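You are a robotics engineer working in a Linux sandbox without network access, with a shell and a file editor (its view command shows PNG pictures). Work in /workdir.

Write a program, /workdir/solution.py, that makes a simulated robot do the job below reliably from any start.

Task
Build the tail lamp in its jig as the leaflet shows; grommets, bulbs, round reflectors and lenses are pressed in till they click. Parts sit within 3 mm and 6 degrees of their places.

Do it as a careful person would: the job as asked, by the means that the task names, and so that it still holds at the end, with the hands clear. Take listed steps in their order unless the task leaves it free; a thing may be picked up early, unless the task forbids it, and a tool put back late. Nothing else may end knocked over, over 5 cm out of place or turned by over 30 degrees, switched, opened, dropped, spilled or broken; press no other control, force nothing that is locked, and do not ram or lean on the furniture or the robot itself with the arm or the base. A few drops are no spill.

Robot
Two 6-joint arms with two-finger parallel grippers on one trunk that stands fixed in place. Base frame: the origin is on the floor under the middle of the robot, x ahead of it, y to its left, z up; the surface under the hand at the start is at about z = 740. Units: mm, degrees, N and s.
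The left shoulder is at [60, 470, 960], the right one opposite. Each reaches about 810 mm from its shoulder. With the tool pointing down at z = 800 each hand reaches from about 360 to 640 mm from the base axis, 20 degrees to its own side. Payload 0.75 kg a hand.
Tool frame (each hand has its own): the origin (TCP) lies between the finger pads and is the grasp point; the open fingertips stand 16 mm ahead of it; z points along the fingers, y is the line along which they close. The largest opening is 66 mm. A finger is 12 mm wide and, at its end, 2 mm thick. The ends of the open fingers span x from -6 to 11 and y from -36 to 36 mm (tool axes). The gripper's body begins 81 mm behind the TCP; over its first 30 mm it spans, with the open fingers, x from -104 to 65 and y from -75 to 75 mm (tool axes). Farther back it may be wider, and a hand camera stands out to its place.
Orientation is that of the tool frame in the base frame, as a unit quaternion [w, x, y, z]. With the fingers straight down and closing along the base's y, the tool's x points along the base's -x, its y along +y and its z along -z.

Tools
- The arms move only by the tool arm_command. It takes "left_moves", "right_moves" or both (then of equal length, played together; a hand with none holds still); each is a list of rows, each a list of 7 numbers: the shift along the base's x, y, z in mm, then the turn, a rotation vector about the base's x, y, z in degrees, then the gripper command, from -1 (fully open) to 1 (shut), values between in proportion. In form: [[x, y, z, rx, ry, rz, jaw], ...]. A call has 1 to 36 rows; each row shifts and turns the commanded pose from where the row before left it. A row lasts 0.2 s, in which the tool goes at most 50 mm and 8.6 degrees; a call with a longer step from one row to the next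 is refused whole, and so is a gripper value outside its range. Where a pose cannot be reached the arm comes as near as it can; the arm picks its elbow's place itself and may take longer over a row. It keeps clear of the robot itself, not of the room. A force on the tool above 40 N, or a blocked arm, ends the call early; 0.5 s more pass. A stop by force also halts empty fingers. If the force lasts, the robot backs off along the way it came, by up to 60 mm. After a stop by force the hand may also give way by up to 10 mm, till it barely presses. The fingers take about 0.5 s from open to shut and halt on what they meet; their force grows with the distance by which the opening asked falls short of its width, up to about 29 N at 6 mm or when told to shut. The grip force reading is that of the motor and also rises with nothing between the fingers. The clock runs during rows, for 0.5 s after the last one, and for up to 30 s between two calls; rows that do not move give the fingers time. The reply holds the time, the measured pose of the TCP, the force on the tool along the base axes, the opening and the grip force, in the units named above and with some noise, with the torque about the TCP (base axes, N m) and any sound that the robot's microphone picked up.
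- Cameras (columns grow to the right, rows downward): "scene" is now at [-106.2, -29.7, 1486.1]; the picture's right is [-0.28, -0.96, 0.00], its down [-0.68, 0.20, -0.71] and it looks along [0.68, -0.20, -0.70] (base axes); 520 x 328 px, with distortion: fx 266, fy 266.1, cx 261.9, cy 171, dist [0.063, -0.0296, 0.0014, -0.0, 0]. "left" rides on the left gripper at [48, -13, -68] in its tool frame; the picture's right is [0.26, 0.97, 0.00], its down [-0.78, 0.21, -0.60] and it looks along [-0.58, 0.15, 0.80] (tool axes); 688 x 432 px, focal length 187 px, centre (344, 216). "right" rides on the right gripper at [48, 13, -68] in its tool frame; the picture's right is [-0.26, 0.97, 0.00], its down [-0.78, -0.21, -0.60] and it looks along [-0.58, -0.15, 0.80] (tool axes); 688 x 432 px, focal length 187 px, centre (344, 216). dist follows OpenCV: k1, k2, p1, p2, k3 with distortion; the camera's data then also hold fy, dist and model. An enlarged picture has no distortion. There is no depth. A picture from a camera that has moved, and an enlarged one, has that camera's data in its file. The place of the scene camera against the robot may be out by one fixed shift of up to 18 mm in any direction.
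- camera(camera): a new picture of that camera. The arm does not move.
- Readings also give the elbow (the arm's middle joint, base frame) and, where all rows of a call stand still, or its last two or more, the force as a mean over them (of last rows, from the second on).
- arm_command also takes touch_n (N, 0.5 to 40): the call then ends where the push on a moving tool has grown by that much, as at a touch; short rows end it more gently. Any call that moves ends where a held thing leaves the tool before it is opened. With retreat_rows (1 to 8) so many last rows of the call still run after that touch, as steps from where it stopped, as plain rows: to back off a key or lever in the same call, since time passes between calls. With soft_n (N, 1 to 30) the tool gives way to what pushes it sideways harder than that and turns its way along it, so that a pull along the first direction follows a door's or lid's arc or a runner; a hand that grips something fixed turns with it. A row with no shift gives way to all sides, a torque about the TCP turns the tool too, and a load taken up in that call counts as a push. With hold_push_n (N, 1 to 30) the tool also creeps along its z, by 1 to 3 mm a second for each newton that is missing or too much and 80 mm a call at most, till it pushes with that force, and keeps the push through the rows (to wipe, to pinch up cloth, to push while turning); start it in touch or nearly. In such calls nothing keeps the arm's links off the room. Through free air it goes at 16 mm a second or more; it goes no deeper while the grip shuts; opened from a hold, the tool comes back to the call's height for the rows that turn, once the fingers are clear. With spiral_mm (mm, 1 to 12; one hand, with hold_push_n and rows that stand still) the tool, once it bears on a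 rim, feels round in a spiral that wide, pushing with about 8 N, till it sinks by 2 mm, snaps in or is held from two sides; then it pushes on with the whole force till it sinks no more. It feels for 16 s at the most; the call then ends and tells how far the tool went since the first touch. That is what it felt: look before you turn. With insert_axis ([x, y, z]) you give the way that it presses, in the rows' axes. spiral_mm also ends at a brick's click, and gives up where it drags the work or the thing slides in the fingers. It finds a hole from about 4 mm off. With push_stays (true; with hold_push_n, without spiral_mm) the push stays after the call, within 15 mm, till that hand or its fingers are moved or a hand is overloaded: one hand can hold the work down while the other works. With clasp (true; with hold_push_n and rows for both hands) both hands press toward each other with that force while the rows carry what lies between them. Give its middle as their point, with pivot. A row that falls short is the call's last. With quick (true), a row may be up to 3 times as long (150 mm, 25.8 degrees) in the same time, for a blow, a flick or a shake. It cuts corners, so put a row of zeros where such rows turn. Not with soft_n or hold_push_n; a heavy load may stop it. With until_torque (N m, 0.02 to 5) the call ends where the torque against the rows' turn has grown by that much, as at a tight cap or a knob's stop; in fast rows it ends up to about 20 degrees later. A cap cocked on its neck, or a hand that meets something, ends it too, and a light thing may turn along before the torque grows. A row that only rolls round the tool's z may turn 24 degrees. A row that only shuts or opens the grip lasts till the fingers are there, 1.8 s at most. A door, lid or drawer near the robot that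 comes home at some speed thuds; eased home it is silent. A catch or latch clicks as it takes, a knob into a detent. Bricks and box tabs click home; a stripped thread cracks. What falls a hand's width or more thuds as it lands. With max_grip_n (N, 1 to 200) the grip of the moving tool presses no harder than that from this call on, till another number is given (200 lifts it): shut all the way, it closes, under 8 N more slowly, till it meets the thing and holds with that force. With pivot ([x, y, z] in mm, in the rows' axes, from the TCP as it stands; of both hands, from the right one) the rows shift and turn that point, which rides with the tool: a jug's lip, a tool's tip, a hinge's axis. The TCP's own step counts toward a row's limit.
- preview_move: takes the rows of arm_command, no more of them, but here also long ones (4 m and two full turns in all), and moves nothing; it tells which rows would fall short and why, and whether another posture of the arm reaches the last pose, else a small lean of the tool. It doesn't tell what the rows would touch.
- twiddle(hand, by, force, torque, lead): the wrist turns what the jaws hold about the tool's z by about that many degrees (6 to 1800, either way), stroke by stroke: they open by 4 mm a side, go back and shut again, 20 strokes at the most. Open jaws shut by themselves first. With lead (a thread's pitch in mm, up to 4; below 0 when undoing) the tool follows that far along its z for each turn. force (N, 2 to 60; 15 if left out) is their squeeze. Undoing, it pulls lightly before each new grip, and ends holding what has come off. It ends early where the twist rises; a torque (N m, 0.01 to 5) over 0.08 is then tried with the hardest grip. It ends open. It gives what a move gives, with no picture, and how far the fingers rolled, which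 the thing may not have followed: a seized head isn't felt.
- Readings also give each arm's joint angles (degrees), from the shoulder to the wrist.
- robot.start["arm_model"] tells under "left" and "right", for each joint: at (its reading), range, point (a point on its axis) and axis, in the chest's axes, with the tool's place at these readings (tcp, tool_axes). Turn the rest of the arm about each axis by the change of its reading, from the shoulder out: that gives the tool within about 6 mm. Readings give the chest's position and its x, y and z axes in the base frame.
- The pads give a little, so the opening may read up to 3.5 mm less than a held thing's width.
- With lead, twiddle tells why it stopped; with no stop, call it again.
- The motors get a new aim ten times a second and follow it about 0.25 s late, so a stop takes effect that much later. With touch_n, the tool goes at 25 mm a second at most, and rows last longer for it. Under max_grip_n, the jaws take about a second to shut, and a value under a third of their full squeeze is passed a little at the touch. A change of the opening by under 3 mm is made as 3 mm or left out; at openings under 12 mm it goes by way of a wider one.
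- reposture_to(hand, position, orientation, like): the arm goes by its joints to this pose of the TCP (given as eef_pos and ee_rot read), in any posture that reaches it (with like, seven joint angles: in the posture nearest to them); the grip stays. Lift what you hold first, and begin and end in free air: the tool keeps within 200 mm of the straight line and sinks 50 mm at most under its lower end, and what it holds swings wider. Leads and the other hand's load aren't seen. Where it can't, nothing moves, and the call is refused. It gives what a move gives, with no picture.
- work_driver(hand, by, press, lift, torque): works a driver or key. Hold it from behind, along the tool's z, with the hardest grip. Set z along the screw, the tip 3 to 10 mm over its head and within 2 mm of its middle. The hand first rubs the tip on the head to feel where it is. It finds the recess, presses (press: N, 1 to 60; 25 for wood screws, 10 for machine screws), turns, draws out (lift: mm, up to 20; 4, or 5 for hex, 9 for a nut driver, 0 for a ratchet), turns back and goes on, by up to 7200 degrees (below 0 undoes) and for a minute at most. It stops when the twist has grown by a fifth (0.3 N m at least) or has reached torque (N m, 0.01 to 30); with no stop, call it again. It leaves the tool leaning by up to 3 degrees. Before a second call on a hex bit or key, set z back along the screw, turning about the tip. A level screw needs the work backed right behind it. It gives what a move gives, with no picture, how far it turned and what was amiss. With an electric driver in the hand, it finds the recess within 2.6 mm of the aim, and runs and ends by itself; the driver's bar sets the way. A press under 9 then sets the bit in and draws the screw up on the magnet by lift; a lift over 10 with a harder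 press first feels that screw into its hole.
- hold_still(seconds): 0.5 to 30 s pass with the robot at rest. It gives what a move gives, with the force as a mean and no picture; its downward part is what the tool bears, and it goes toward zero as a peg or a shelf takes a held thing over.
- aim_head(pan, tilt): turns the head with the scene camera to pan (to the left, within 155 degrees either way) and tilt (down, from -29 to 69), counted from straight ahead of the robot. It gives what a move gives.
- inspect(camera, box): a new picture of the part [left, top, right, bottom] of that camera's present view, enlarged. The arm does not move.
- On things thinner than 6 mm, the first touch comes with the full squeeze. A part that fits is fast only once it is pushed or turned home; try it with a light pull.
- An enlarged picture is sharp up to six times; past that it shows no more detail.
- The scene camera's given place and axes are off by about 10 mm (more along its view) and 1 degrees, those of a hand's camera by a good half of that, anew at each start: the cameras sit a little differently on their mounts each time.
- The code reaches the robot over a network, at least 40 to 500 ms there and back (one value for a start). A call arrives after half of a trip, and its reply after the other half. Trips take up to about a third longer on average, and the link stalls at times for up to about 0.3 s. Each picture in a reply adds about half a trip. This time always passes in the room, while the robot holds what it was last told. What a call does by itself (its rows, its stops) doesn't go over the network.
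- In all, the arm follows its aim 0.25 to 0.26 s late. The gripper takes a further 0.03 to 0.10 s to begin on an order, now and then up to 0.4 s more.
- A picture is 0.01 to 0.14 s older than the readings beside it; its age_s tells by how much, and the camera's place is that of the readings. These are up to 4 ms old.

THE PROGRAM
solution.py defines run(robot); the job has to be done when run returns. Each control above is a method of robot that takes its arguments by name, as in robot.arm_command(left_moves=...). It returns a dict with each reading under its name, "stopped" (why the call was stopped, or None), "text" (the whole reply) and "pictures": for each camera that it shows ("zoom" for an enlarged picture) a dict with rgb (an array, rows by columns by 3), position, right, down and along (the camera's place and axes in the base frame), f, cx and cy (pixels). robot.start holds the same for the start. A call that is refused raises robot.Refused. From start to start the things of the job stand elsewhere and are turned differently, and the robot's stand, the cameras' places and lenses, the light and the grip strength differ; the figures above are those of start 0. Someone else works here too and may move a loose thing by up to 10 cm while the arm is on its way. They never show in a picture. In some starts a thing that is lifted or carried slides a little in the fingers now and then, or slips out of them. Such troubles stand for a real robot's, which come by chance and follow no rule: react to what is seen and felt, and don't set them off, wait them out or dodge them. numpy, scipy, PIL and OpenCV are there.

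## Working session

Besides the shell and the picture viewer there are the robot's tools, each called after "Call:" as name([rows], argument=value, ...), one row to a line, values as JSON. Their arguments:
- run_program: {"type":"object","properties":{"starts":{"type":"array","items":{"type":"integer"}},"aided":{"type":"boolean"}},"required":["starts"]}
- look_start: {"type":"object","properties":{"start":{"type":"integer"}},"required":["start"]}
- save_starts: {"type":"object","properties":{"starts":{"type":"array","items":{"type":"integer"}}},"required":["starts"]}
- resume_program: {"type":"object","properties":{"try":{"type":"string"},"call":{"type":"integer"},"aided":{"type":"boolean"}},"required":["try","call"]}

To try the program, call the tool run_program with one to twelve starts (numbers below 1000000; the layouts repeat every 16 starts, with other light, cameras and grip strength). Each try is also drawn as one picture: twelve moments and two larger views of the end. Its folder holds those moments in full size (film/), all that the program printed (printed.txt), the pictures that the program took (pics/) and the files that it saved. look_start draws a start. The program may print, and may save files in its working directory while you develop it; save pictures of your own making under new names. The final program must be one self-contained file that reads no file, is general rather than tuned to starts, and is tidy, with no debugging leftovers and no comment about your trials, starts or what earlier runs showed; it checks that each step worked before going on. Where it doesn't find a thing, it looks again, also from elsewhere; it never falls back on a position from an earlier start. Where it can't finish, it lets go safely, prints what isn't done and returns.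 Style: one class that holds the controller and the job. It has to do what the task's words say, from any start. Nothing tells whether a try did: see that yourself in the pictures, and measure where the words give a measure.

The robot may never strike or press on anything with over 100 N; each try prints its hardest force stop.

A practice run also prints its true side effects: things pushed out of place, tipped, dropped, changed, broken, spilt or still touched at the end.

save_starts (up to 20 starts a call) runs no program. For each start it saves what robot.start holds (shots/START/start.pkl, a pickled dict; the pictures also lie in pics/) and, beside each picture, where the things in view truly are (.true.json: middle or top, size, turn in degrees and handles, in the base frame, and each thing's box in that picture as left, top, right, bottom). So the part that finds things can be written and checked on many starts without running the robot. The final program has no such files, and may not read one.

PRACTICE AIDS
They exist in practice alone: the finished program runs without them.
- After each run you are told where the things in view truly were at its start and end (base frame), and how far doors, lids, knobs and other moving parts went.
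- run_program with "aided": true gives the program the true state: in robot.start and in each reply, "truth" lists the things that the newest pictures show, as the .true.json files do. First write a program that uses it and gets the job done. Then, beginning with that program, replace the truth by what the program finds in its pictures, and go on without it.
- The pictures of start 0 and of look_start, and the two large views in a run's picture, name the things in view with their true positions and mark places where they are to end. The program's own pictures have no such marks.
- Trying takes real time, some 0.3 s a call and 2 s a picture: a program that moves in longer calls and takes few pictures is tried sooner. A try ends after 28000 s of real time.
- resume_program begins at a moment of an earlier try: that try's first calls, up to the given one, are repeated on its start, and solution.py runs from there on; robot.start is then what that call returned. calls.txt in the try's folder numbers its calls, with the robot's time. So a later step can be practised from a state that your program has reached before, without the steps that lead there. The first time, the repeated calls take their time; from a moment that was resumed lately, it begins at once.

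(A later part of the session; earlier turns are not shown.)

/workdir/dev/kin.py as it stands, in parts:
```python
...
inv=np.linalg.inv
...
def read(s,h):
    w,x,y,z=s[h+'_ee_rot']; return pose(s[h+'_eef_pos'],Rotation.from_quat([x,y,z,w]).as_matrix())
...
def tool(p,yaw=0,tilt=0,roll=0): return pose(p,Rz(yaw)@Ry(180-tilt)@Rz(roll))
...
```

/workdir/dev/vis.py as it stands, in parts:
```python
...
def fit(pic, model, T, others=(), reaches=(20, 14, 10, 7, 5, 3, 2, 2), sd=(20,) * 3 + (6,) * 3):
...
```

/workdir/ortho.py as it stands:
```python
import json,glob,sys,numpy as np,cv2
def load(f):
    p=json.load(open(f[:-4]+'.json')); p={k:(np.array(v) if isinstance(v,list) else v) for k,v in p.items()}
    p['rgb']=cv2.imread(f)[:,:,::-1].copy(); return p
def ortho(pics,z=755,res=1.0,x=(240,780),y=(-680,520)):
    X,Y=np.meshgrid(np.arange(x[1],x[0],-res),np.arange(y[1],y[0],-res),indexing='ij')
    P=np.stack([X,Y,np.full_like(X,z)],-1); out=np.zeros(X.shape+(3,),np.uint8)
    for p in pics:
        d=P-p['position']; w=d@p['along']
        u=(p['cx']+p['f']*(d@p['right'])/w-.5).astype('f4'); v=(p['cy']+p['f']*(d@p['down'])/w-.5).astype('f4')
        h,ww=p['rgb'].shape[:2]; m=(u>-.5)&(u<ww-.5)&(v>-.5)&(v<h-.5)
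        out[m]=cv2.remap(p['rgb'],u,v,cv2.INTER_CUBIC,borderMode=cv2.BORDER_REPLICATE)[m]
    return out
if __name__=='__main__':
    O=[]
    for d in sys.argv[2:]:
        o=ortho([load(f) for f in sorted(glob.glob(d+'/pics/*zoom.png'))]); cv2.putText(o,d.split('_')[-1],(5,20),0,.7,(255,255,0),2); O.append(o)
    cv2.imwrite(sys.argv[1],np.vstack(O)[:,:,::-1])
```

View /workdir/v/a.png

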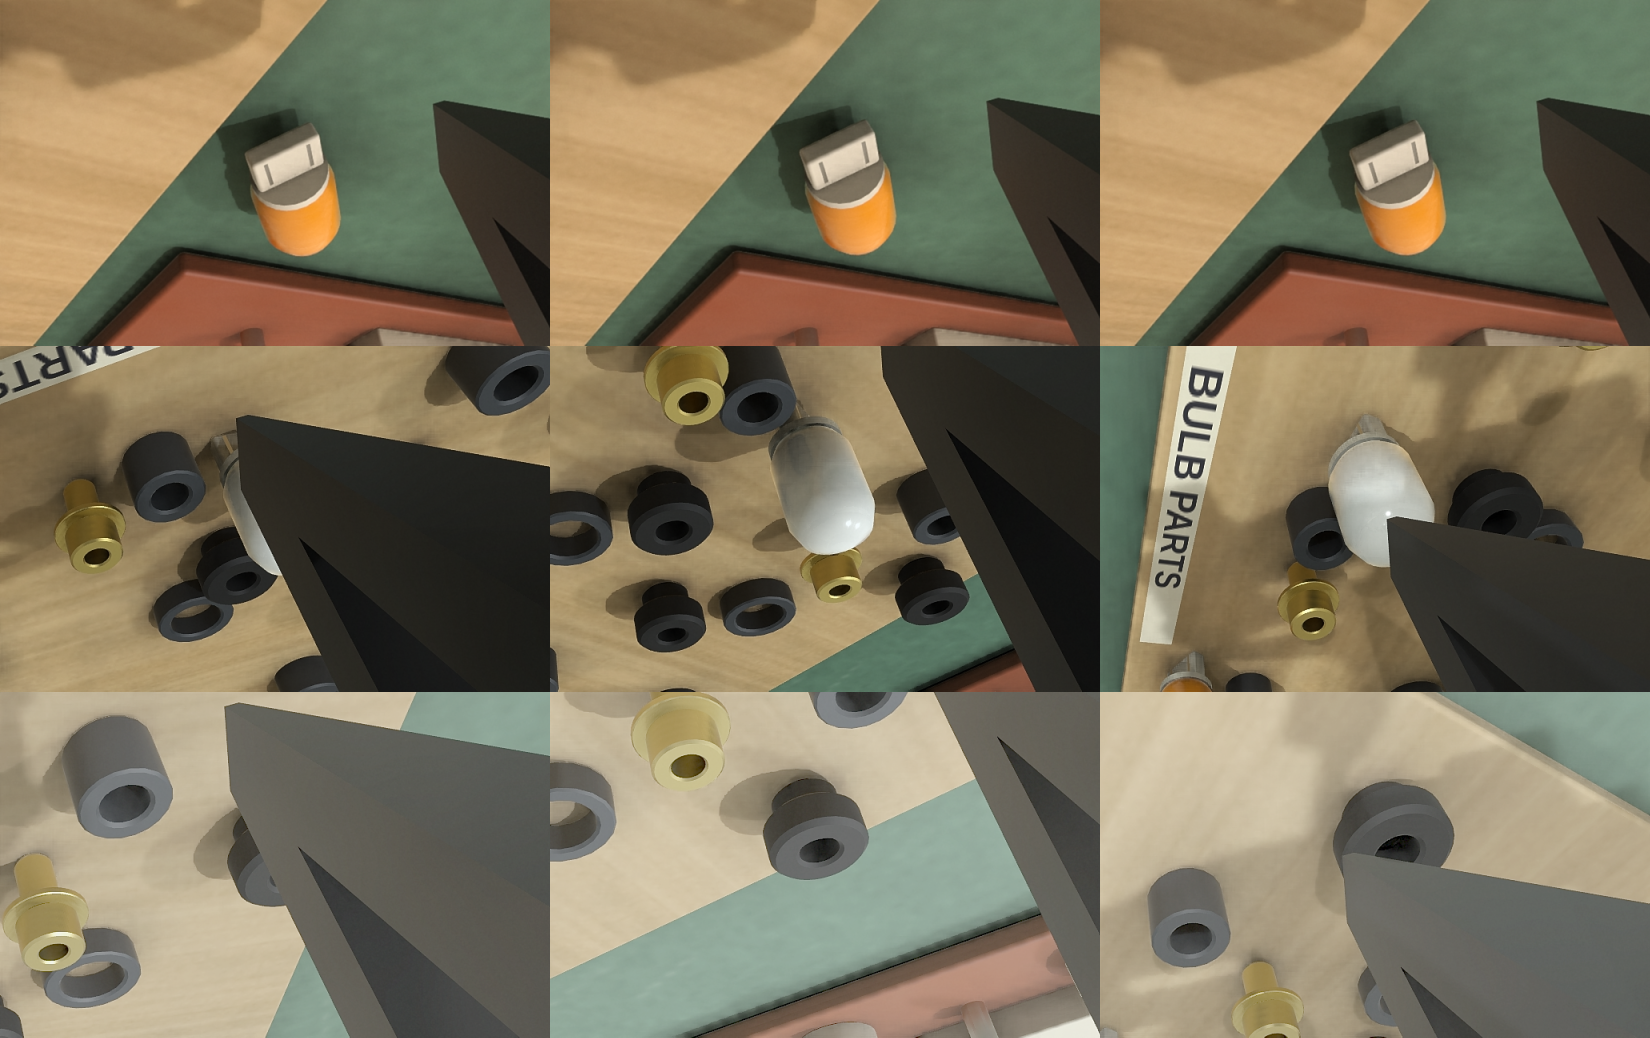

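```bash
mkdir -p /workdir/src && cd /workdir && cat > src/a_geo.py <<'E'
"""Builds the tail lamp in its jig.

Things are found by colour in the head camera's view and located by fitting their outlines. One Kalman filter
holds their poses together with the errors of the arms and cameras. A planner picks the hand, the grasp and any
regrasp; every grasp and every fit is checked by feel and by sight. Units are mm, degrees, N and s.
"""
from types import SimpleNamespace as Record

import cv2
import numpy as np
from numpy.linalg import inv, norm
from scipy.spatial.transform import Rotation

# ---------------------------------------------------------------- geometry


def rot(vector):
    return cv2.Rodrigues(np.radians(np.asarray(vector, float)))[0]


def rotvec(R):
    return Rotation.from_matrix(R[..., :3, :3]).as_rotvec(degrees=True)


def pose(position=(0, 0, 0), R=np.eye(3)):
    T = np.eye(4)
    T[:3, :3], T[:3, 3] = R, position
    return T


def shift(x=0, y=0, z=0):
    return pose((x, y, z))


def turn(x=0, y=0, z=0):
    return pose(R=rot((x, y, z)))


def unit(v):
    return v / np.maximum(norm(v, axis=-1, keepdims=True), 1e-9)


def apply(T, points):
    return np.asarray(points, float) @ T[:3, :3].T + T[:3, 3]


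def nudge(T, step):
    return T @ pose(step[:3], rot(step[3:]))


def gap(A, B):
    """The step that nudges pose A onto pose B."""
    D = inv(A) @ B
    return np.r_[D[:3, 3], rotvec(D)]


def adjoint(T):
    """Turns a small step in the axes of T into the same step in the outer axes."""
    A = np.zeros((6, 6))
    A[:3, :3] = A[3:, 3:] = T[:3, :3]
    A[:3, 3:] = np.radians(np.cross(T[:3, 3], T[:3, :3].T).T)
    return A


def lean(T):
    return np.degrees(np.arccos(np.clip(T[..., 2, 2], -1, 1)))


def bearing(v):
    return np.degrees(np.arctan2(v[..., 1], v[..., 0]))


# ---------------------------------------------------------------- the robot

HANDS = 'left', 'right'
SHOULDER = {'left': np.array([60, 470, 960.]), 'right': np.array([60, -470, 960.])}
MOUNT = {'left': pose([48, -13, -68], rot([-31.16, -23.92, 72.4])),
         'right': pose([48, 13, -68], rot([-25.7, -33.45, 100.85]))}
JOINT_AXES = 2, 1, 1, 2, 1, 2
LINKS = (0, 0, 0), (60, 0, 300), (0, 0, 300), (0, 0, 0), (0, 0, 0), (0, 0, 199.8)
STIFFNESS = np.array([0.75, 4.63, 3.96, 0.18, 0.65, 0.18])  # N m per degree
PINCH = np.array([4, 0, 12.])  # where the finger pads bear, in the tool frame
BENCH = 740


def chain(hand, joints):
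    """The tool pose, and the step of the tool (in its own axes) for one degree of each joint."""
    T, screws = pose(SHOULDER[hand]), []
    for axis, angle, link in zip(JOINT_AXES, joints, LINKS):
        screws.append(adjoint(T)[:, 3 + axis])
        T = T @ turn(*np.eye(3)[axis] * angle) @ pose(link)
    return T, adjoint(inv(T)) @ np.transpose(screws)


def forward(hand, joints):
    T = pose(SHOULDER[hand])
    for axis, angle, link in zip(JOINT_AXES, joints, LINKS):
        T = T @ turn(*np.eye(3)[axis] * angle) @ pose(link)
    return T


def inverse(hand, T):
    """Joint angles for one or many tool poses; out of reach the elbow comes out straight."""
    wrist = T[..., :3, 3] - LINKS[5][2] * T[..., :3, 2] - SHOULDER[hand]
    upper, fore, span = norm(LINKS[1]), LINKS[2][2], norm(wrist, axis=-1)
    crook = np.arctan2(LINKS[1][0], LINKS[1][2])
    waist = np.arctan2(wrist[..., 1], wrist[..., 0])
    elbow = np.arccos(np.clip((span ** 2 - upper ** 2 - fore ** 2) / (2 * upper * fore), -1, 1)) + crook
    shoulder = (np.arccos(wrist[..., 2] / span) - crook
                - np.arccos(np.clip((span ** 2 + upper ** 2 - fore ** 2) / (2 * upper * span), -1, 1)))
    M = Rotation.from_euler('ZY', np.stack([waist, shoulder + elbow], -1)).inv().as_matrix() @ T[..., :3, :3]
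    return np.degrees(np.stack([waist, shoulder, elbow, np.arctan2(M[..., 1, 2], M[..., 0, 2]),
                                np.arccos(M[..., 2, 2].clip(-1, 1)), np.arctan2(M[..., 2, 1], -M[..., 2, 0])], -1))


def strain(hand, T):
    """How awkward tool poses are for an arm: about 0 when easy, infinite when out of its range."""
    q = inverse(hand, T)
    room = np.minimum(q - [-120, -60, 29, -115, 14, -165], [120, 67, 150, 115, 118, 165] - q)
    cost = (np.maximum(1 - room / [1, 3, 18, 70, 20, 30], 0) ** 2).sum(-1)
    return np.where((room > 0).all(-1), cost, np.inf)


def torques(hand, joints, force, point=PINCH):
    """Joint torques (N m) that put a force (base axes) on a point of the tool."""
    T, J = chain(hand, joints)
    f = np.asarray(force, float) @ T[:3, :3]
    return (np.degrees(f @ J[:3]) + np.cross(point, f) @ J[3:]) / 1000


E
cat > src/b_shapes.py <<'E'
# ---------------------------------------------------------------- shapes


def loft(colour, rings):
    """A solid skinned over rings of points."""
    V = np.asarray(rings, float)
    W = np.roll(V, -1, 1)
    quads = np.stack([V[:-1], W[:-1], W[1:], V[1:]], 2).reshape(-1, 4, 3)
    areas = np.cross(quads[:, 2] - quads[:, 0], quads[:, 3] - quads[:, 1]) / 2
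    normals = unit(areas)
    face = np.arange(len(quads)).reshape(len(V) - 1, -1)
    first = 0 if np.allclose(V[0], V[-1]) else 1
    ends = np.concatenate([np.stack([V, W], 2)[first:-1].reshape(-1, 2, 3),
                           np.stack([V[:-1], V[1:]], 2).reshape(-1, 2, 3)])
    sides = np.concatenate([np.stack([face, np.roll(face, 1, 0)], 2)[first:].reshape(-1, 2),
                            np.stack([face, np.roll(face, 1, 1)], 2).reshape(-1, 2)])
    centre = (V.min((0, 1)) + V.max((0, 1))) / 2
    return Record(colour=colour, points=V.reshape(-1, 3), quads=quads, areas=areas, normals=normals, ends=ends,
                  sides=sides, sharp=(normals[sides[:, 0]] * normals[sides[:, 1]]).sum(1) < 0.8,
                  centre=centre, radius=norm(V - centre, axis=2).max())


def lathe(colour, profile, x=0, y=0, facets=32):
    a = np.arange(facets) * 2 * np.pi / facets
    circle = np.c_[np.cos(a), np.sin(a), 0 * a] * (1 + 3.3 / facets ** 2)
    return loft(colour, [circle * r + (x, y, z) for r, z in profile])


def tube(colour, inner, outer, low, high, x=0, y=0):
    return lathe(colour, [(inner, low), (outer, low), (outer, high), (inner, high), (inner, low)], x, y, 24)


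def plate(colour, outline, low, high):
    edge = np.asarray(outline, float)
    hub = edge * 0 + edge.mean(0)
    return loft(colour, [np.c_[ring, np.full(len(edge), z)]
                         for ring, z in ((hub, low), (edge, low), (edge, high), (hub, high))])


def block(colour, a, b, low, high, x=0, y=0):
    return plate(colour, [(x + a, y + b), (x - a, y + b), (x - a, y - b), (x + a, y - b)], low, high)


def rounded(colour, profile, x=0):
    """A solid of rounded rectangles, each given as half length, half width, corner radius and height."""
    a = np.radians([k * 90 + t for k in range(4) for t in (0, 30, 60, 90)])
    sx, sy = np.repeat([1, -1, -1, 1], 4), np.repeat([1, 1, -1, -1], 4)
    return loft(colour, [np.c_[x + sx * (long - r) + r * np.cos(a), sy * (wide - r) + r * np.sin(a), np.full(16, z)]
                         for long, wide, r, z in profile])


def finger_shape(opening):
    rings = np.array([[(27, 24, -62), (-29, 24, -62), (-29, 7.7, -62), (27, 7.7, -62)],
                      [(18.04, 21.94, -30), (-17.4, 21.94, -30), (-17.4, 4.51, -30), (18.04, 4.51, -30)],
                      [(8.93, 1.66, 16), (-1.03, 1.66, 15.6), (-1.03, -0.07, 15.6), (8.93, -0.07, 16)],
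                      [(4, 0.8, 15.8)] * 4]) + (0, opening / 2, 0)
    return [loft('dark', (rings[rows] * (1, side, 1))[:, ::side])
            for rows in (slice(1, 4), slice(0, 2)) for side in (1, -1)]


def jig_shape():
    pin = [(0, 8), (4, 8), (4, 24.5), (1.5, 31.5), (0, 31.5)]
    return ([block('brown', 137.3, 80.6, 0, 8, 0, -11), block('white', 118, 26, 8, 20, 0, 4),
             block('white', 50, 16, 8, 20, 0, -60)]
            + [tube('white', 9, 14, 8, 20, x, 48) for x in (-92, 0, 92)]
            + [lathe(None, pin, side * x, y, 12)
               for side in (-1, 1) for x, y in ((46, 38.5), (128.5, 4.5), (94, -59.6))])


def housing_shape():
    solids = [plate('dark', [(124, 34), (-124, 34), (-124, -30), (-58, -82), (58, -82), (124, -30)], 0, 4)]
    solids += [tube('dark', 7.65, 14, 1, 5.1, x, 48) for x in (-92, 0, 92)]
    solids += [tube('dark', 3, 11.9, 4, 12.2, x, -58) for x in (-30, 30)]
    for x in (-92, -27, 27, 92):
        solids += [tube('dark', 0, 14.1, 4, 14, x), tube(None, 0, 11, 14, 21.9, x),
                   block(None, 8, 2.45, 21.9, 21.91, x)]
    wall = (6, 5.8, 4), (0, 3, 4), (0, 3, 23), (3.3, 1.6, 23), (3.3, 1.6, 28), (4.25, 1.6, 30), (6, 5.8, 30), (6, 5.8, 4)
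    return solids + [rounded('dark', [(half - inset, 28.05 - inset, r, z) for inset, r, z in wall], x)
                     for x, half in ((-92, 29.05), (0, 58.05), (92, 29.05))]


def lens_shape(colour, half):
    top = [(half - 5 + 5 * np.cos(a), 23 + 5 * np.cos(a), 3, 31 + 5 * np.sin(a)) for a in np.linspace(0, np.pi / 2, 5)]
    return [rounded(colour, [(0, 0, 0, 0), (half, 28, 3, 0), *top, (0, 0, 0, 36)])]


def bulb_shape(colour):
    dome = [(10 * np.cos(a), 32.3 + 9.7 * np.sin(a)) for a in np.linspace(0, np.pi / 2, 7)]
    return [lathe(colour, [(0, 14), (10, 14), *dome]), tube(None, 0, 9.8, 12, 14), block(None, 7.9, 2.2, 0, 12)]


def bulb_tray_shape():
    solids = [block('wood', 153.5, 139.6, 0, 9)]
    for y in (-108, -36, 36, 108):
        solids += [tube('wood', 0, 9.6, 9, 12.5, 104, y), tube('dark', 0, 10.8, 9, 21.2, 30, y),
                   block(None, 2.3, 8, 21.2, 21.21, 30, y)]
    for y in (-80, 0, 80):
        solids += [tube('dark', 8, 12, 9, 16, -39, y), tube('dark', 4.5, 8.7, 9, 23, -106.5, y)]
    return solids


def kind(shape, symmetry=1, **traits):
    """symmetry: the number of like turns about z, 0 for a round thing."""
    points = np.concatenate([solid.points for solid in shape])
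    centre = (points.min(0) + points.max(0)) / 2
    return Record(shape=shape, colour=shape[0].colour, symmetry=symmetry, points=points, centre=centre,
                  height=points[:, 2].max(), radius=norm(points - centre, axis=1).max(), **traits)


KINDS = {
    'jig': kind(jig_shape()),
    'bulb tray': kind(bulb_tray_shape()),
    'lens tray': kind([block('wood', 155.5, 139.6, 0, 9)] + [tube('dark', 3.3, 7.5, 9, 18, -113, y) for y in (19, 97)]),
    'housing': kind(housing_shape()),
    'grommet': kind([lathe('dark', [(5.2, 0), (6, 0), (7.5, 1.4), (7.5, 8.7), (11, 8.7), (11, 15.3), (9.8, 16.5),
                                    (5.2, 16.5), (5.2, 0)])], 0),
    'collar': kind([lathe('brass', [(3.1, 0), (3.3, 0), (4.3, 1), (4.3, 14.25), (9, 14.25), (9, 16), (6.6, 16),
                                    (6.6, 24), (3.1, 24), (3.1, 0)])], 0),
    'bowl': kind([lathe('chrome', [(11.4, 0), (14, 0), (14, 7), (18.85, 11), (20.9, 16), (21, 20), (21, 26), (19.4, 26),
                                   (19.4, 16.5), (17.5, 12), (11.4, 5.4), (11.4, 0)], facets=40)], 0),
    'white bulb': kind(bulb_shape('white'), 2),
    'amber bulb': kind(bulb_shape('amber'), 2),
    'reflector': kind([lathe('red', [(0, 8.4), (20, 8.4), (20, 17.8), (0, 17.8)], facets=40),
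                       lathe('dark', [(0, 0), (1.8, 0), (3, 2.7), (3, 8.4), (0, 8.4)], facets=16)], 0),
    'red lens': kind(lens_shape('red', 58), 2),
    'amber lens': kind(lens_shape('amber', 29), 2),
}

E
cat > src/c_vis.py <<'E'
# ---------------------------------------------------------------- outlines in pictures
# Poses here are in the camera's frame; `blockers` are (shape, pose) pairs that may hide a thing.


def project(view, points):
    return view.f * points[..., :2] / np.maximum(points[..., 2:], 1) + view.centre


def hidden(points, blockers):
    """Which of the points lie behind a solid."""
    out, distance = np.zeros(len(points), bool), norm(points, axis=1)
    for shape, T in blockers:
        eye, rays = inv(T)[:3, 3], unit(points) @ T[:3, :3]
        centres = np.array([solid.centre for solid in shape]) - eye
        grazed = (centres ** 2).sum(1) - (rays @ centres.T) ** 2 < [solid.radius ** 2 for solid in shape]
        for k in np.flatnonzero(grazed.any(0)):
            solid, near = shape[k], np.flatnonzero(grazed[:, k] & ~out)
            height = ((solid.quads[:, 0] - eye) * solid.normals).sum(1)
            front = height < 0
            if len(near) and front.any():
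                Q = solid.quads[front] - eye
                fans = np.cross(Q, np.roll(Q, -1, 1)).transpose(1, 2, 0)
                i, j = np.nonzero((rays[near] @ fans <= 1e-6).all(0))
                depth = height[front][j] / np.minimum((rays[near[i]] * solid.normals[front][j]).sum(1), -1e-9)
                out[near[i[depth < distance[near[i]] - 0.8]]] = True
    return out


def visible(view, points, blockers):
    """Indices of the points that show in the picture."""
    uv = project(view, points)
    inside = np.flatnonzero((points[:, 2] > 15) & (uv > 3).all(1) & (uv < view.size - 4).all(1))
    return inside[~hidden(points[inside], blockers)]


def outline(view, shape, T, blockers=(), step=6):
    """Points and directions (in the thing's frame) along its visible edges, about `step` pixels apart."""
    eye, ends = inv(T)[:3, 3], []
    for solid in shape:
        facing = (((eye - solid.quads[:, 0]) * solid.normals).sum(1) > 0)[solid.sides]
        ends.append(solid.ends[(facing[:, 0] != facing[:, 1]) | (facing[:, 0] & solid.sharp)])
    ends = np.concatenate(ends)
    E = apply(T, ends)
    length = norm(unit(E[:, 0]) - unit(E[:, 1]), axis=1) * view.f + 1e-6
    total = np.cumsum(length)
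    at = np.arange(1e-3, total[-1], min(step, total[-1] / 200))
    i = np.searchsorted(total, at)
    t, d = 1 - (total[i] - at) / length[i], norm(E[i], axis=2)
    t = t * d[:, 0] / (t * d[:, 0] + (1 - t) * d[:, 1])
    along = ends[i, 1] - ends[i, 0]
    points = ends[i, 0] + t[:, None] * along
    seen = visible(view, apply(T, points), [*blockers, (shape, T)])
    return points[seen], unit(along[seen])


def edge_normals(view, T, points, along):
    uv = project(view, apply(T, points))
    tangent = unit(project(view, apply(T, points + 0.1 * along)) - uv)
    return uv, np.c_[-tangent[:, 1], tangent[:, 0]]


def edge_motion(view, T, points, normals):
    """Pixels that each point moves along its normal for a small step of the thing."""
    C = apply(T, points)
    g = view.f / C[:, 2:] * np.c_[normals, -(normals * C[:, :2]).sum(1) / C[:, 2]] @ T[:3, :3]
    return np.c_[g, np.radians(np.cross(points, g))]


def make_view(camera, rgb, f, cx, cy):
    """A picture with its gradients and, for twelve edge directions, the distance to the nearest such edge."""
    image = cv2.GaussianBlur(np.log(rgb.astype('f4') + 25), (0, 0), 0.9)
    gx, gy = cv2.Sobel(image, -1, 1, 0) / 8, cv2.Sobel(image, -1, 0, 1) / 8
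    xx, yy, xy = (gx * gx).sum(2), (gy * gy).sum(2), (gx * gy).sum(2)
    angle, size = 0.5 * np.arctan2(2 * xy, xx - yy), np.sqrt(xx + yy) * 1e4
    edges = cv2.Canny((size * np.cos(angle)).astype('i2'), (size * np.sin(angle)).astype('i2'), 300, 600,
                      L2gradient=True) > 0
    layers = [~(edges & (np.abs(np.cos(angle - k * np.pi / 12)) > 0.96)) for k in range(12)]
    distances = np.array([cv2.distanceTransform(layer.astype('u1'), cv2.DIST_L2, 3) for layer in layers])
    return Record(camera=camera, rgb=rgb, f=f, centre=np.array([cx, cy]) - 0.5, size=np.array(rgb.shape[1::-1]),
                  gradients=(gx, gy), distances=distances.clip(0, 999))


def nearest_edges(view, uv, normals, reach):
    """For each outline point the offset to the best picture edge along its normal, and how clean that edge is."""
    s = np.arange(-reach - 1, reach + 1.1, 0.5)
    at = (uv[:, None] + s[:, None] * normals[:, None]).astype('f4')
    aside = np.c_[normals[:, 1], -normals[:, 0]].astype('f4')[:, None]
    gx, gy = (sum(cv2.remap(g, at + k * aside, None, cv2.INTER_CUBIC) for k in (-1.5, 0, 1.5)) / 3
              for g in view.gradients)
    a, b = normals[:, 0, None, None], normals[:, 1, None, None]
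    across, along = norm(gx * a + gy * b, axis=2), norm(gx * b - gy * a, axis=2)
    middle = across[:, 1:-1]
    clean = np.maximum(middle - 1.5 * along[:, 1:-1], 0)
    good = clean ** 2 / (clean ** 2 + 0.022 ** 2) * (middle >= across[:, :-2]) * (middle > across[:, 2:])
    k = (good * clean ** 0.3 * np.exp(-1.5 * (s[1:-1] / reach) ** 2)).argmax(1)
    i = np.arange(len(k))
    before, peak, after = across[i, k], across[i, k + 1], across[i, k + 2]
    fine = 0.25 * (after - before) / np.maximum(2 * peak - before - after, 1e-6)
    return s[k + 1] + fine.clip(-0.25, 0.25), good[i, k]


def search(view, shape, T, blockers, spread, count=5000):
    """The three poses within about `spread` (a covariance's root) of T whose outline lies best on picture edges."""
    points, along = outline(view, shape, T, blockers)
    if len(points) < 8:
        return [T]
    pick = np.linspace(0, len(points) - 1, min(len(points), 110)).astype(int)
    points = points[pick]
    uv, normals = edge_normals(view, T, points, along[pick])
    width, height = view.size
    layer = np.round(bearing(normals) / 15).astype(int) % 12 * height * width
    Ju, Jv = (edge_motion(view, T, points, normals * 0 + axis) @ spread for axis in np.eye(2))
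    metric = (Ju.T @ Ju + Jv.T @ Jv) / len(points)
    random = np.random.default_rng(0)
    Z = random.standard_normal((count, 6)) * np.linspace(0, 1.5, count)[:, None] ** 0.3
    for blur, keep in zip(np.geomspace(max(np.sqrt(np.trace(metric)) / 5, 2.5), 1.5, 5), (40, 20, 12, 8, 3)):
        u, v = uv[:, 0] + 0.5 + Z @ Ju.T, uv[:, 1] + 0.5 + Z @ Jv.T
        d = view.distances.ravel()[layer + v.clip(0, height - 1).astype(int) * width + u.clip(0, width - 1).astype(int)]
        Z = Z[np.argsort(0.004 * (Z ** 2).sum(1) - (1 / (1 + (d / blur) ** 2)).mean(1))[:1000]]
        best = []
        while len(Z) and len(best) < keep:
            best.append(Z[0])
            Z = Z[((Z - Z[0]) @ metric * (Z - Z[0])).sum(1) > (1.5 * blur) ** 2]
        jitter = np.linalg.cholesky(inv(metric / (0.6 * blur) ** 2 + 4 * np.eye(6)))
        Z = np.repeat(best, count // 2 // len(best), 0)
        Z = np.vstack([best, Z + random.standard_normal(Z.shape) @ jitter.T])
    return [nudge(T, spread @ z) for z in best]


def refine(view, model, T, blockers, spread):
    """Draws an outline onto the picture's edges; gives the pose, the share that matches and the information won."""
    start, prior = T, inv(spread @ spread.T)
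    free = np.array([1, 1, 1, 1, 1, model.symmetry > 0])
    for reach in (5, 3.5, 2.5, 2):
        points, along = outline(view, model.shape, T, blockers)
        if len(points) < 12:
            return Record(T=start, score=0, count=0, information=np.zeros((6, 6)))
        uv, normals = edge_normals(view, T, points, along)
        offset, good = nearest_edges(view, uv, normals, reach)
        J, back, step = edge_motion(view, T, points, normals) * free, gap(T, start), np.zeros(6)
        for scale in reach * np.array([1, 0.6, 0.4, 0.35]):
            weight = good / (1 + ((offset - J @ step) / scale) ** 2) ** 2 / (2 * scale) ** 2
            step = np.linalg.solve(J.T * weight @ J + prior, J.T @ (weight * offset) + prior @ back)
        T = nudge(T, step)
    noise = np.hypot(0.45, 0.09 * view.f / apply(T, points)[:, 2])
    weight = good / (1 + ((offset - J @ step) / (1.5 * noise)) ** 4)
    return Record(T=T, score=weight.sum() / (len(weight) + 5), count=len(weight),
                  information=J.T * (weight / noise ** 2) @ J / (1 + weight.sum() / 10))


def locate(view, model, T, blockers, spread):
    fits = [refine(view, model, guess, blockers, spread) for guess in search(view, model.shape, T, blockers, spread)]
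    return max(fits, key=lambda fit: fit.score - 0.003 * (np.linalg.solve(spread, gap(T, fit.T)) ** 2).sum())


def stitch(tiles):
    """Joins enlarged pictures of one camera, evening out their exposure; gives rgb, f, cx and cy."""
    f, (height, width) = tiles[0]['f'], tiles[0]['rgb'].shape[:2]
    cx, cy = (max(tile[key] for tile in tiles) for key in ('cx', 'cy'))
    size = int(cx - min(tile['cx'] for tile in tiles) + width), int(cy - min(tile['cy'] for tile in tiles) + height)
    total, weight = np.zeros((*size[::-1], 3), 'f4'), np.zeros((*size[::-1], 1), 'f4')
    feather = np.outer(*[np.minimum(np.arange(n), np.arange(n)[::-1]).clip(0.01, 8) for n in (height, width)])
    for tile in tiles:
        k = f / tile['f']
        M = np.array([[k, 0, cx - 0.5 - k * (tile['cx'] - 0.5)], [0, k, cy - 0.5 - k * (tile['cy'] - 0.5)]])
        image = cv2.warpAffine(tile['rgb'].astype('f4'), M, size, flags=cv2.INTER_CUBIC, borderMode=cv2.BORDER_REPLICATE)
        share = cv2.warpAffine(feather.astype('f4'), M, size)[..., None]
        both = ((share > 1) & (weight > 1))[..., 0]
        if both.any():
            image *= np.median(total[both] / weight[both] / np.maximum(image[both], 1), axis=0)
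        total += share * image
        weight += share
    return (total / np.maximum(weight, 1e-6)).clip(0, 255).astype('u1'), f, cx, cy


E
cat > dev/base.py <<'E'
import sys,glob,json,pickle,time,os
os.environ.setdefault('OMP_NUM_THREADS','1'); os.environ.setdefault('OPENBLAS_NUM_THREADS','1')
open('/tmp/_sol%d.py'%os.getpid(),'w').write(SRC:=''.join(open(f).read() for f in sorted(glob.glob('/workdir/src/*.py'))))
exec(compile(SRC,'/tmp/_sol%d.py'%os.getpid(),'exec'))
sys.path.insert(0,'/workdir')
from ortho import load
np.set_printoptions(precision=2,suppress=True,linewidth=170)
def campose(p):
    U,_,Vt=np.linalg.svd(np.c_[p['right'],p['down'],p['along']]); return pose(p['position'],U@Vt)
def oldsurvey(i):
    d=glob.glob(f'/workdir/runs/00[567]_start{i}')[0]
    return [load(f) for f in sorted(glob.glob(d+'/pics/*zoom.png'))],pickle.load(open(d+'/truth.pkl','rb'))
def draw(view,bodies,sc=1,img=None,step=3,gamma=.75):
    img=cv2.resize((255*(view.rgb/255)**gamma).astype('u1'),None,fx=sc,fy=sc,interpolation=cv2.INTER_CUBIC) if img is None else img
    cols=[(0,255,0),(0,255,255),(255,0,255),(255,255,0)]
    for k,(m,T) in enumerate(bodies):
        P,D=outline(view,m,T,bodies[:k]+bodies[k+1:],step=step/sc)
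        uv=((project(view,apply(T,P))+.5)*sc).astype(int); img[uv[:,1],uv[:,0]]=cols[k%4]
    return img
def sheet(I,cols,name='v/a.png',sc=1):
    I=[cv2.resize(i,None,fx=sc,fy=sc,interpolation=cv2.INTER_AREA) for i in I]
    h=max(i.shape[0] for i in I); w=max(i.shape[1] for i in I); M=np.zeros((-(-len(I)//cols)*h,cols*w,3),'u1')
    for k,i in enumerate(I): M[k//cols*h:k//cols*h+i.shape[0],k%cols*w:k%cols*w+i.shape[1]]=i
    cv2.imwrite(name,M[:,:,::-1])
E
cat > dev/t3.py <<'E'
exec(open('dev/base.py').read())
N={'lamp jig':'jig','lamp housing':'housing','reflector bowl':'bowl','steel collar':'collar'}
S={}
for i in range(16):
    tiles,tr=oldsurvey(i); v=make_view('scene',*stitch(tiles)); C=campose(tiles[0]); L=np.log(cv2.GaussianBlur(v.rgb.astype('f4'),(0,0),1)+8)
    g=(L[...,1]-np.maximum(L[...,0],L[...,2]-.05)>.08); ref=np.median(L[g],0); L=L-ref
    F=np.dstack([L[...,0]-L[...,1],L[...,2]-L[...,1],L[...,1]])
    w=(abs(F[...,0]-.55)<.15)&(abs(F[...,1]+.2)<.12)&(F[...,2]>0)
    print(i,np.exp(ref).round(),np.median(F[w],0),F[w].std(0),F[g].std(0))
    for t in tr:
        n=N.get(t['name'],t['name'])
        if n not in KINDS or t['tilt']>3: continue
        k=KINDS[n]; W=pose(t['centre'])@turn(z=t['yaw'])@pose(-k.centre)
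        f=locate(v,k,inv(C)@W,[],np.diag([10,10,10,1,1,1] if n=='jig' else [3,3,3,.5,.5,1.]))
        if n=='jig': C=W@inv(f.T)
        if f.score<.35: continue
        for s in k.shape[:2]:
            r=np.random.rand(400,4)**2; r/=r.sum(1)[:,None]; a=norm(s.areas,axis=1); P=(s.quads[np.random.choice(len(a),400,p=a/a.sum())]*r[...,None]).sum(1)
            P=apply(f.T,P); uv=project(v,P[visible(v,P,[(k.shape,f.T)])]).round().astype(int)
            S.setdefault((n,s.colour),[]).append(F[uv[:,1],uv[:,0]])
for k,a in S.items():
    A=np.vstack(a); print(k,len(a),*[np.percentile(A[:,j],[10,50,90]) for j in range(3)])
E
python3 dev/t3.py
```

```text
0 [121. 150. 125.] [ 0.41 -0.12  0.22] [0.02 0.02 0.07] [0.03 0.01 0.14]
1 [124. 158. 142.] [ 0.41 -0.14  0.19] [0.02 0.02 0.08] [0.03 0.01 0.14]
2 [111. 157. 143.] [ 0.41 -0.13  0.26] [0.02 0.02 0.09] [0.04 0.02 0.17]
3 [126. 160. 134.] [ 0.41 -0.15  0.23] [0.01 0.02 0.08] [0.03 0.01 0.12]
4 [120. 149. 125.] [ 0.41 -0.14  0.21] [0.02 0.02 0.09] [0.03 0.01 0.13]
5 [118. 152. 125.] [ 0.41 -0.14  0.26] [0.02 0.02 0.09] [0.03 0.01 0.12]
6 [121. 158. 138.] [ 0.41 -0.14  0.25] [0.02 0.02 0.08] [0.03 0.01 0.12]
7 [119. 153. 129.] [ 0.41 -0.14  0.25] [0.02 0.02 0.09] [0.03 0.01 0.12]
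8 [114. 146. 124.] [ 0.41 -0.11  0.25] [0.02 0.02 0.08] [0.02 0.01 0.16]
9 [118. 144. 119.] [ 0.41 -0.13  0.24] [0.02 0.02 0.09] [0.03 0.01 0.14]
10 [110. 143. 123.] [ 0.41 -0.13  0.27] [0.02 0.02 0.09] [0.03 0.01 0.12]
11 [103. 137. 119.] [ 0.41 -0.14  0.24] [0.02 0.02 0.08] [0.04 0.01 0.15]
12 [106. 133. 110.] [ 0.41 -0.14  0.26] [0.02 0.02 0.08] [0.03 0.01 0.14]
13 [ 99. 131. 114.] [ 0.41 -0.13  0.27] [0.02 0.02 0.09] [0.03 0.01 0.14]
14 [121. 154. 131.] [ 0.41 -0.13  0.21] [0.02 0.02 0.09] [0.03 0.01 0.16]
15 [116. 151. 130.] [ 0.41 -0.13  0.26] [0.02 0.02 0.09] [0.03 0.01 0.14]
('jig', 'brown') 16 [0.58 0.74 0.78] [-0.15 -0.11 -0.06] [-0.72 -0.43 -0.29]
('jig', 'white') 16 [0.22 0.26 0.35] [0.04 0.1  0.16] [0.04 0.54 0.62]
('housing', 'dark') 32 [0.23 0.26 0.37] [-0.02  0.16  0.18] [-1.1  -0.73 -0.48]
('bowl', 'chrome') 56 [0.08 0.29 0.42] [-0.17  0.    0.13] [-0.32  0.09  0.34]
('collar', 'brass') 44 [0.34 0.41 0.49] [-0.63 -0.4  -0.24] [-0.35 -0.15  0.15]
('amber bulb', 'amber') 23 [0.41 0.59 0.7 ] [-1.13 -0.65 -0.2 ] [-0.18  0.05  0.24]
('amber bulb', None) 23 [0.23 0.34 0.42] [-0.11 -0.01  0.05] [-0.26 -0.03  0.12]
('white bulb', 'white') 29 [0.23 0.28 0.35] [-0.01  0.1   0.16] [0.2  0.42 0.57]
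('white bulb', None) 29 [0.28 0.31 0.37] [-0.07  0.05  0.08] [-0.1   0.08  0.2 ]
('amber lens', 'amber') 32 [0.56 0.69 0.83] [-0.94 -0.55 -0.26] [-0.36  0.01  0.19]
('red lens', 'red') 16 [0.7  1.12 1.26] [-0.19  0.04  0.11] [-0.83 -0.54 -0.34]
```

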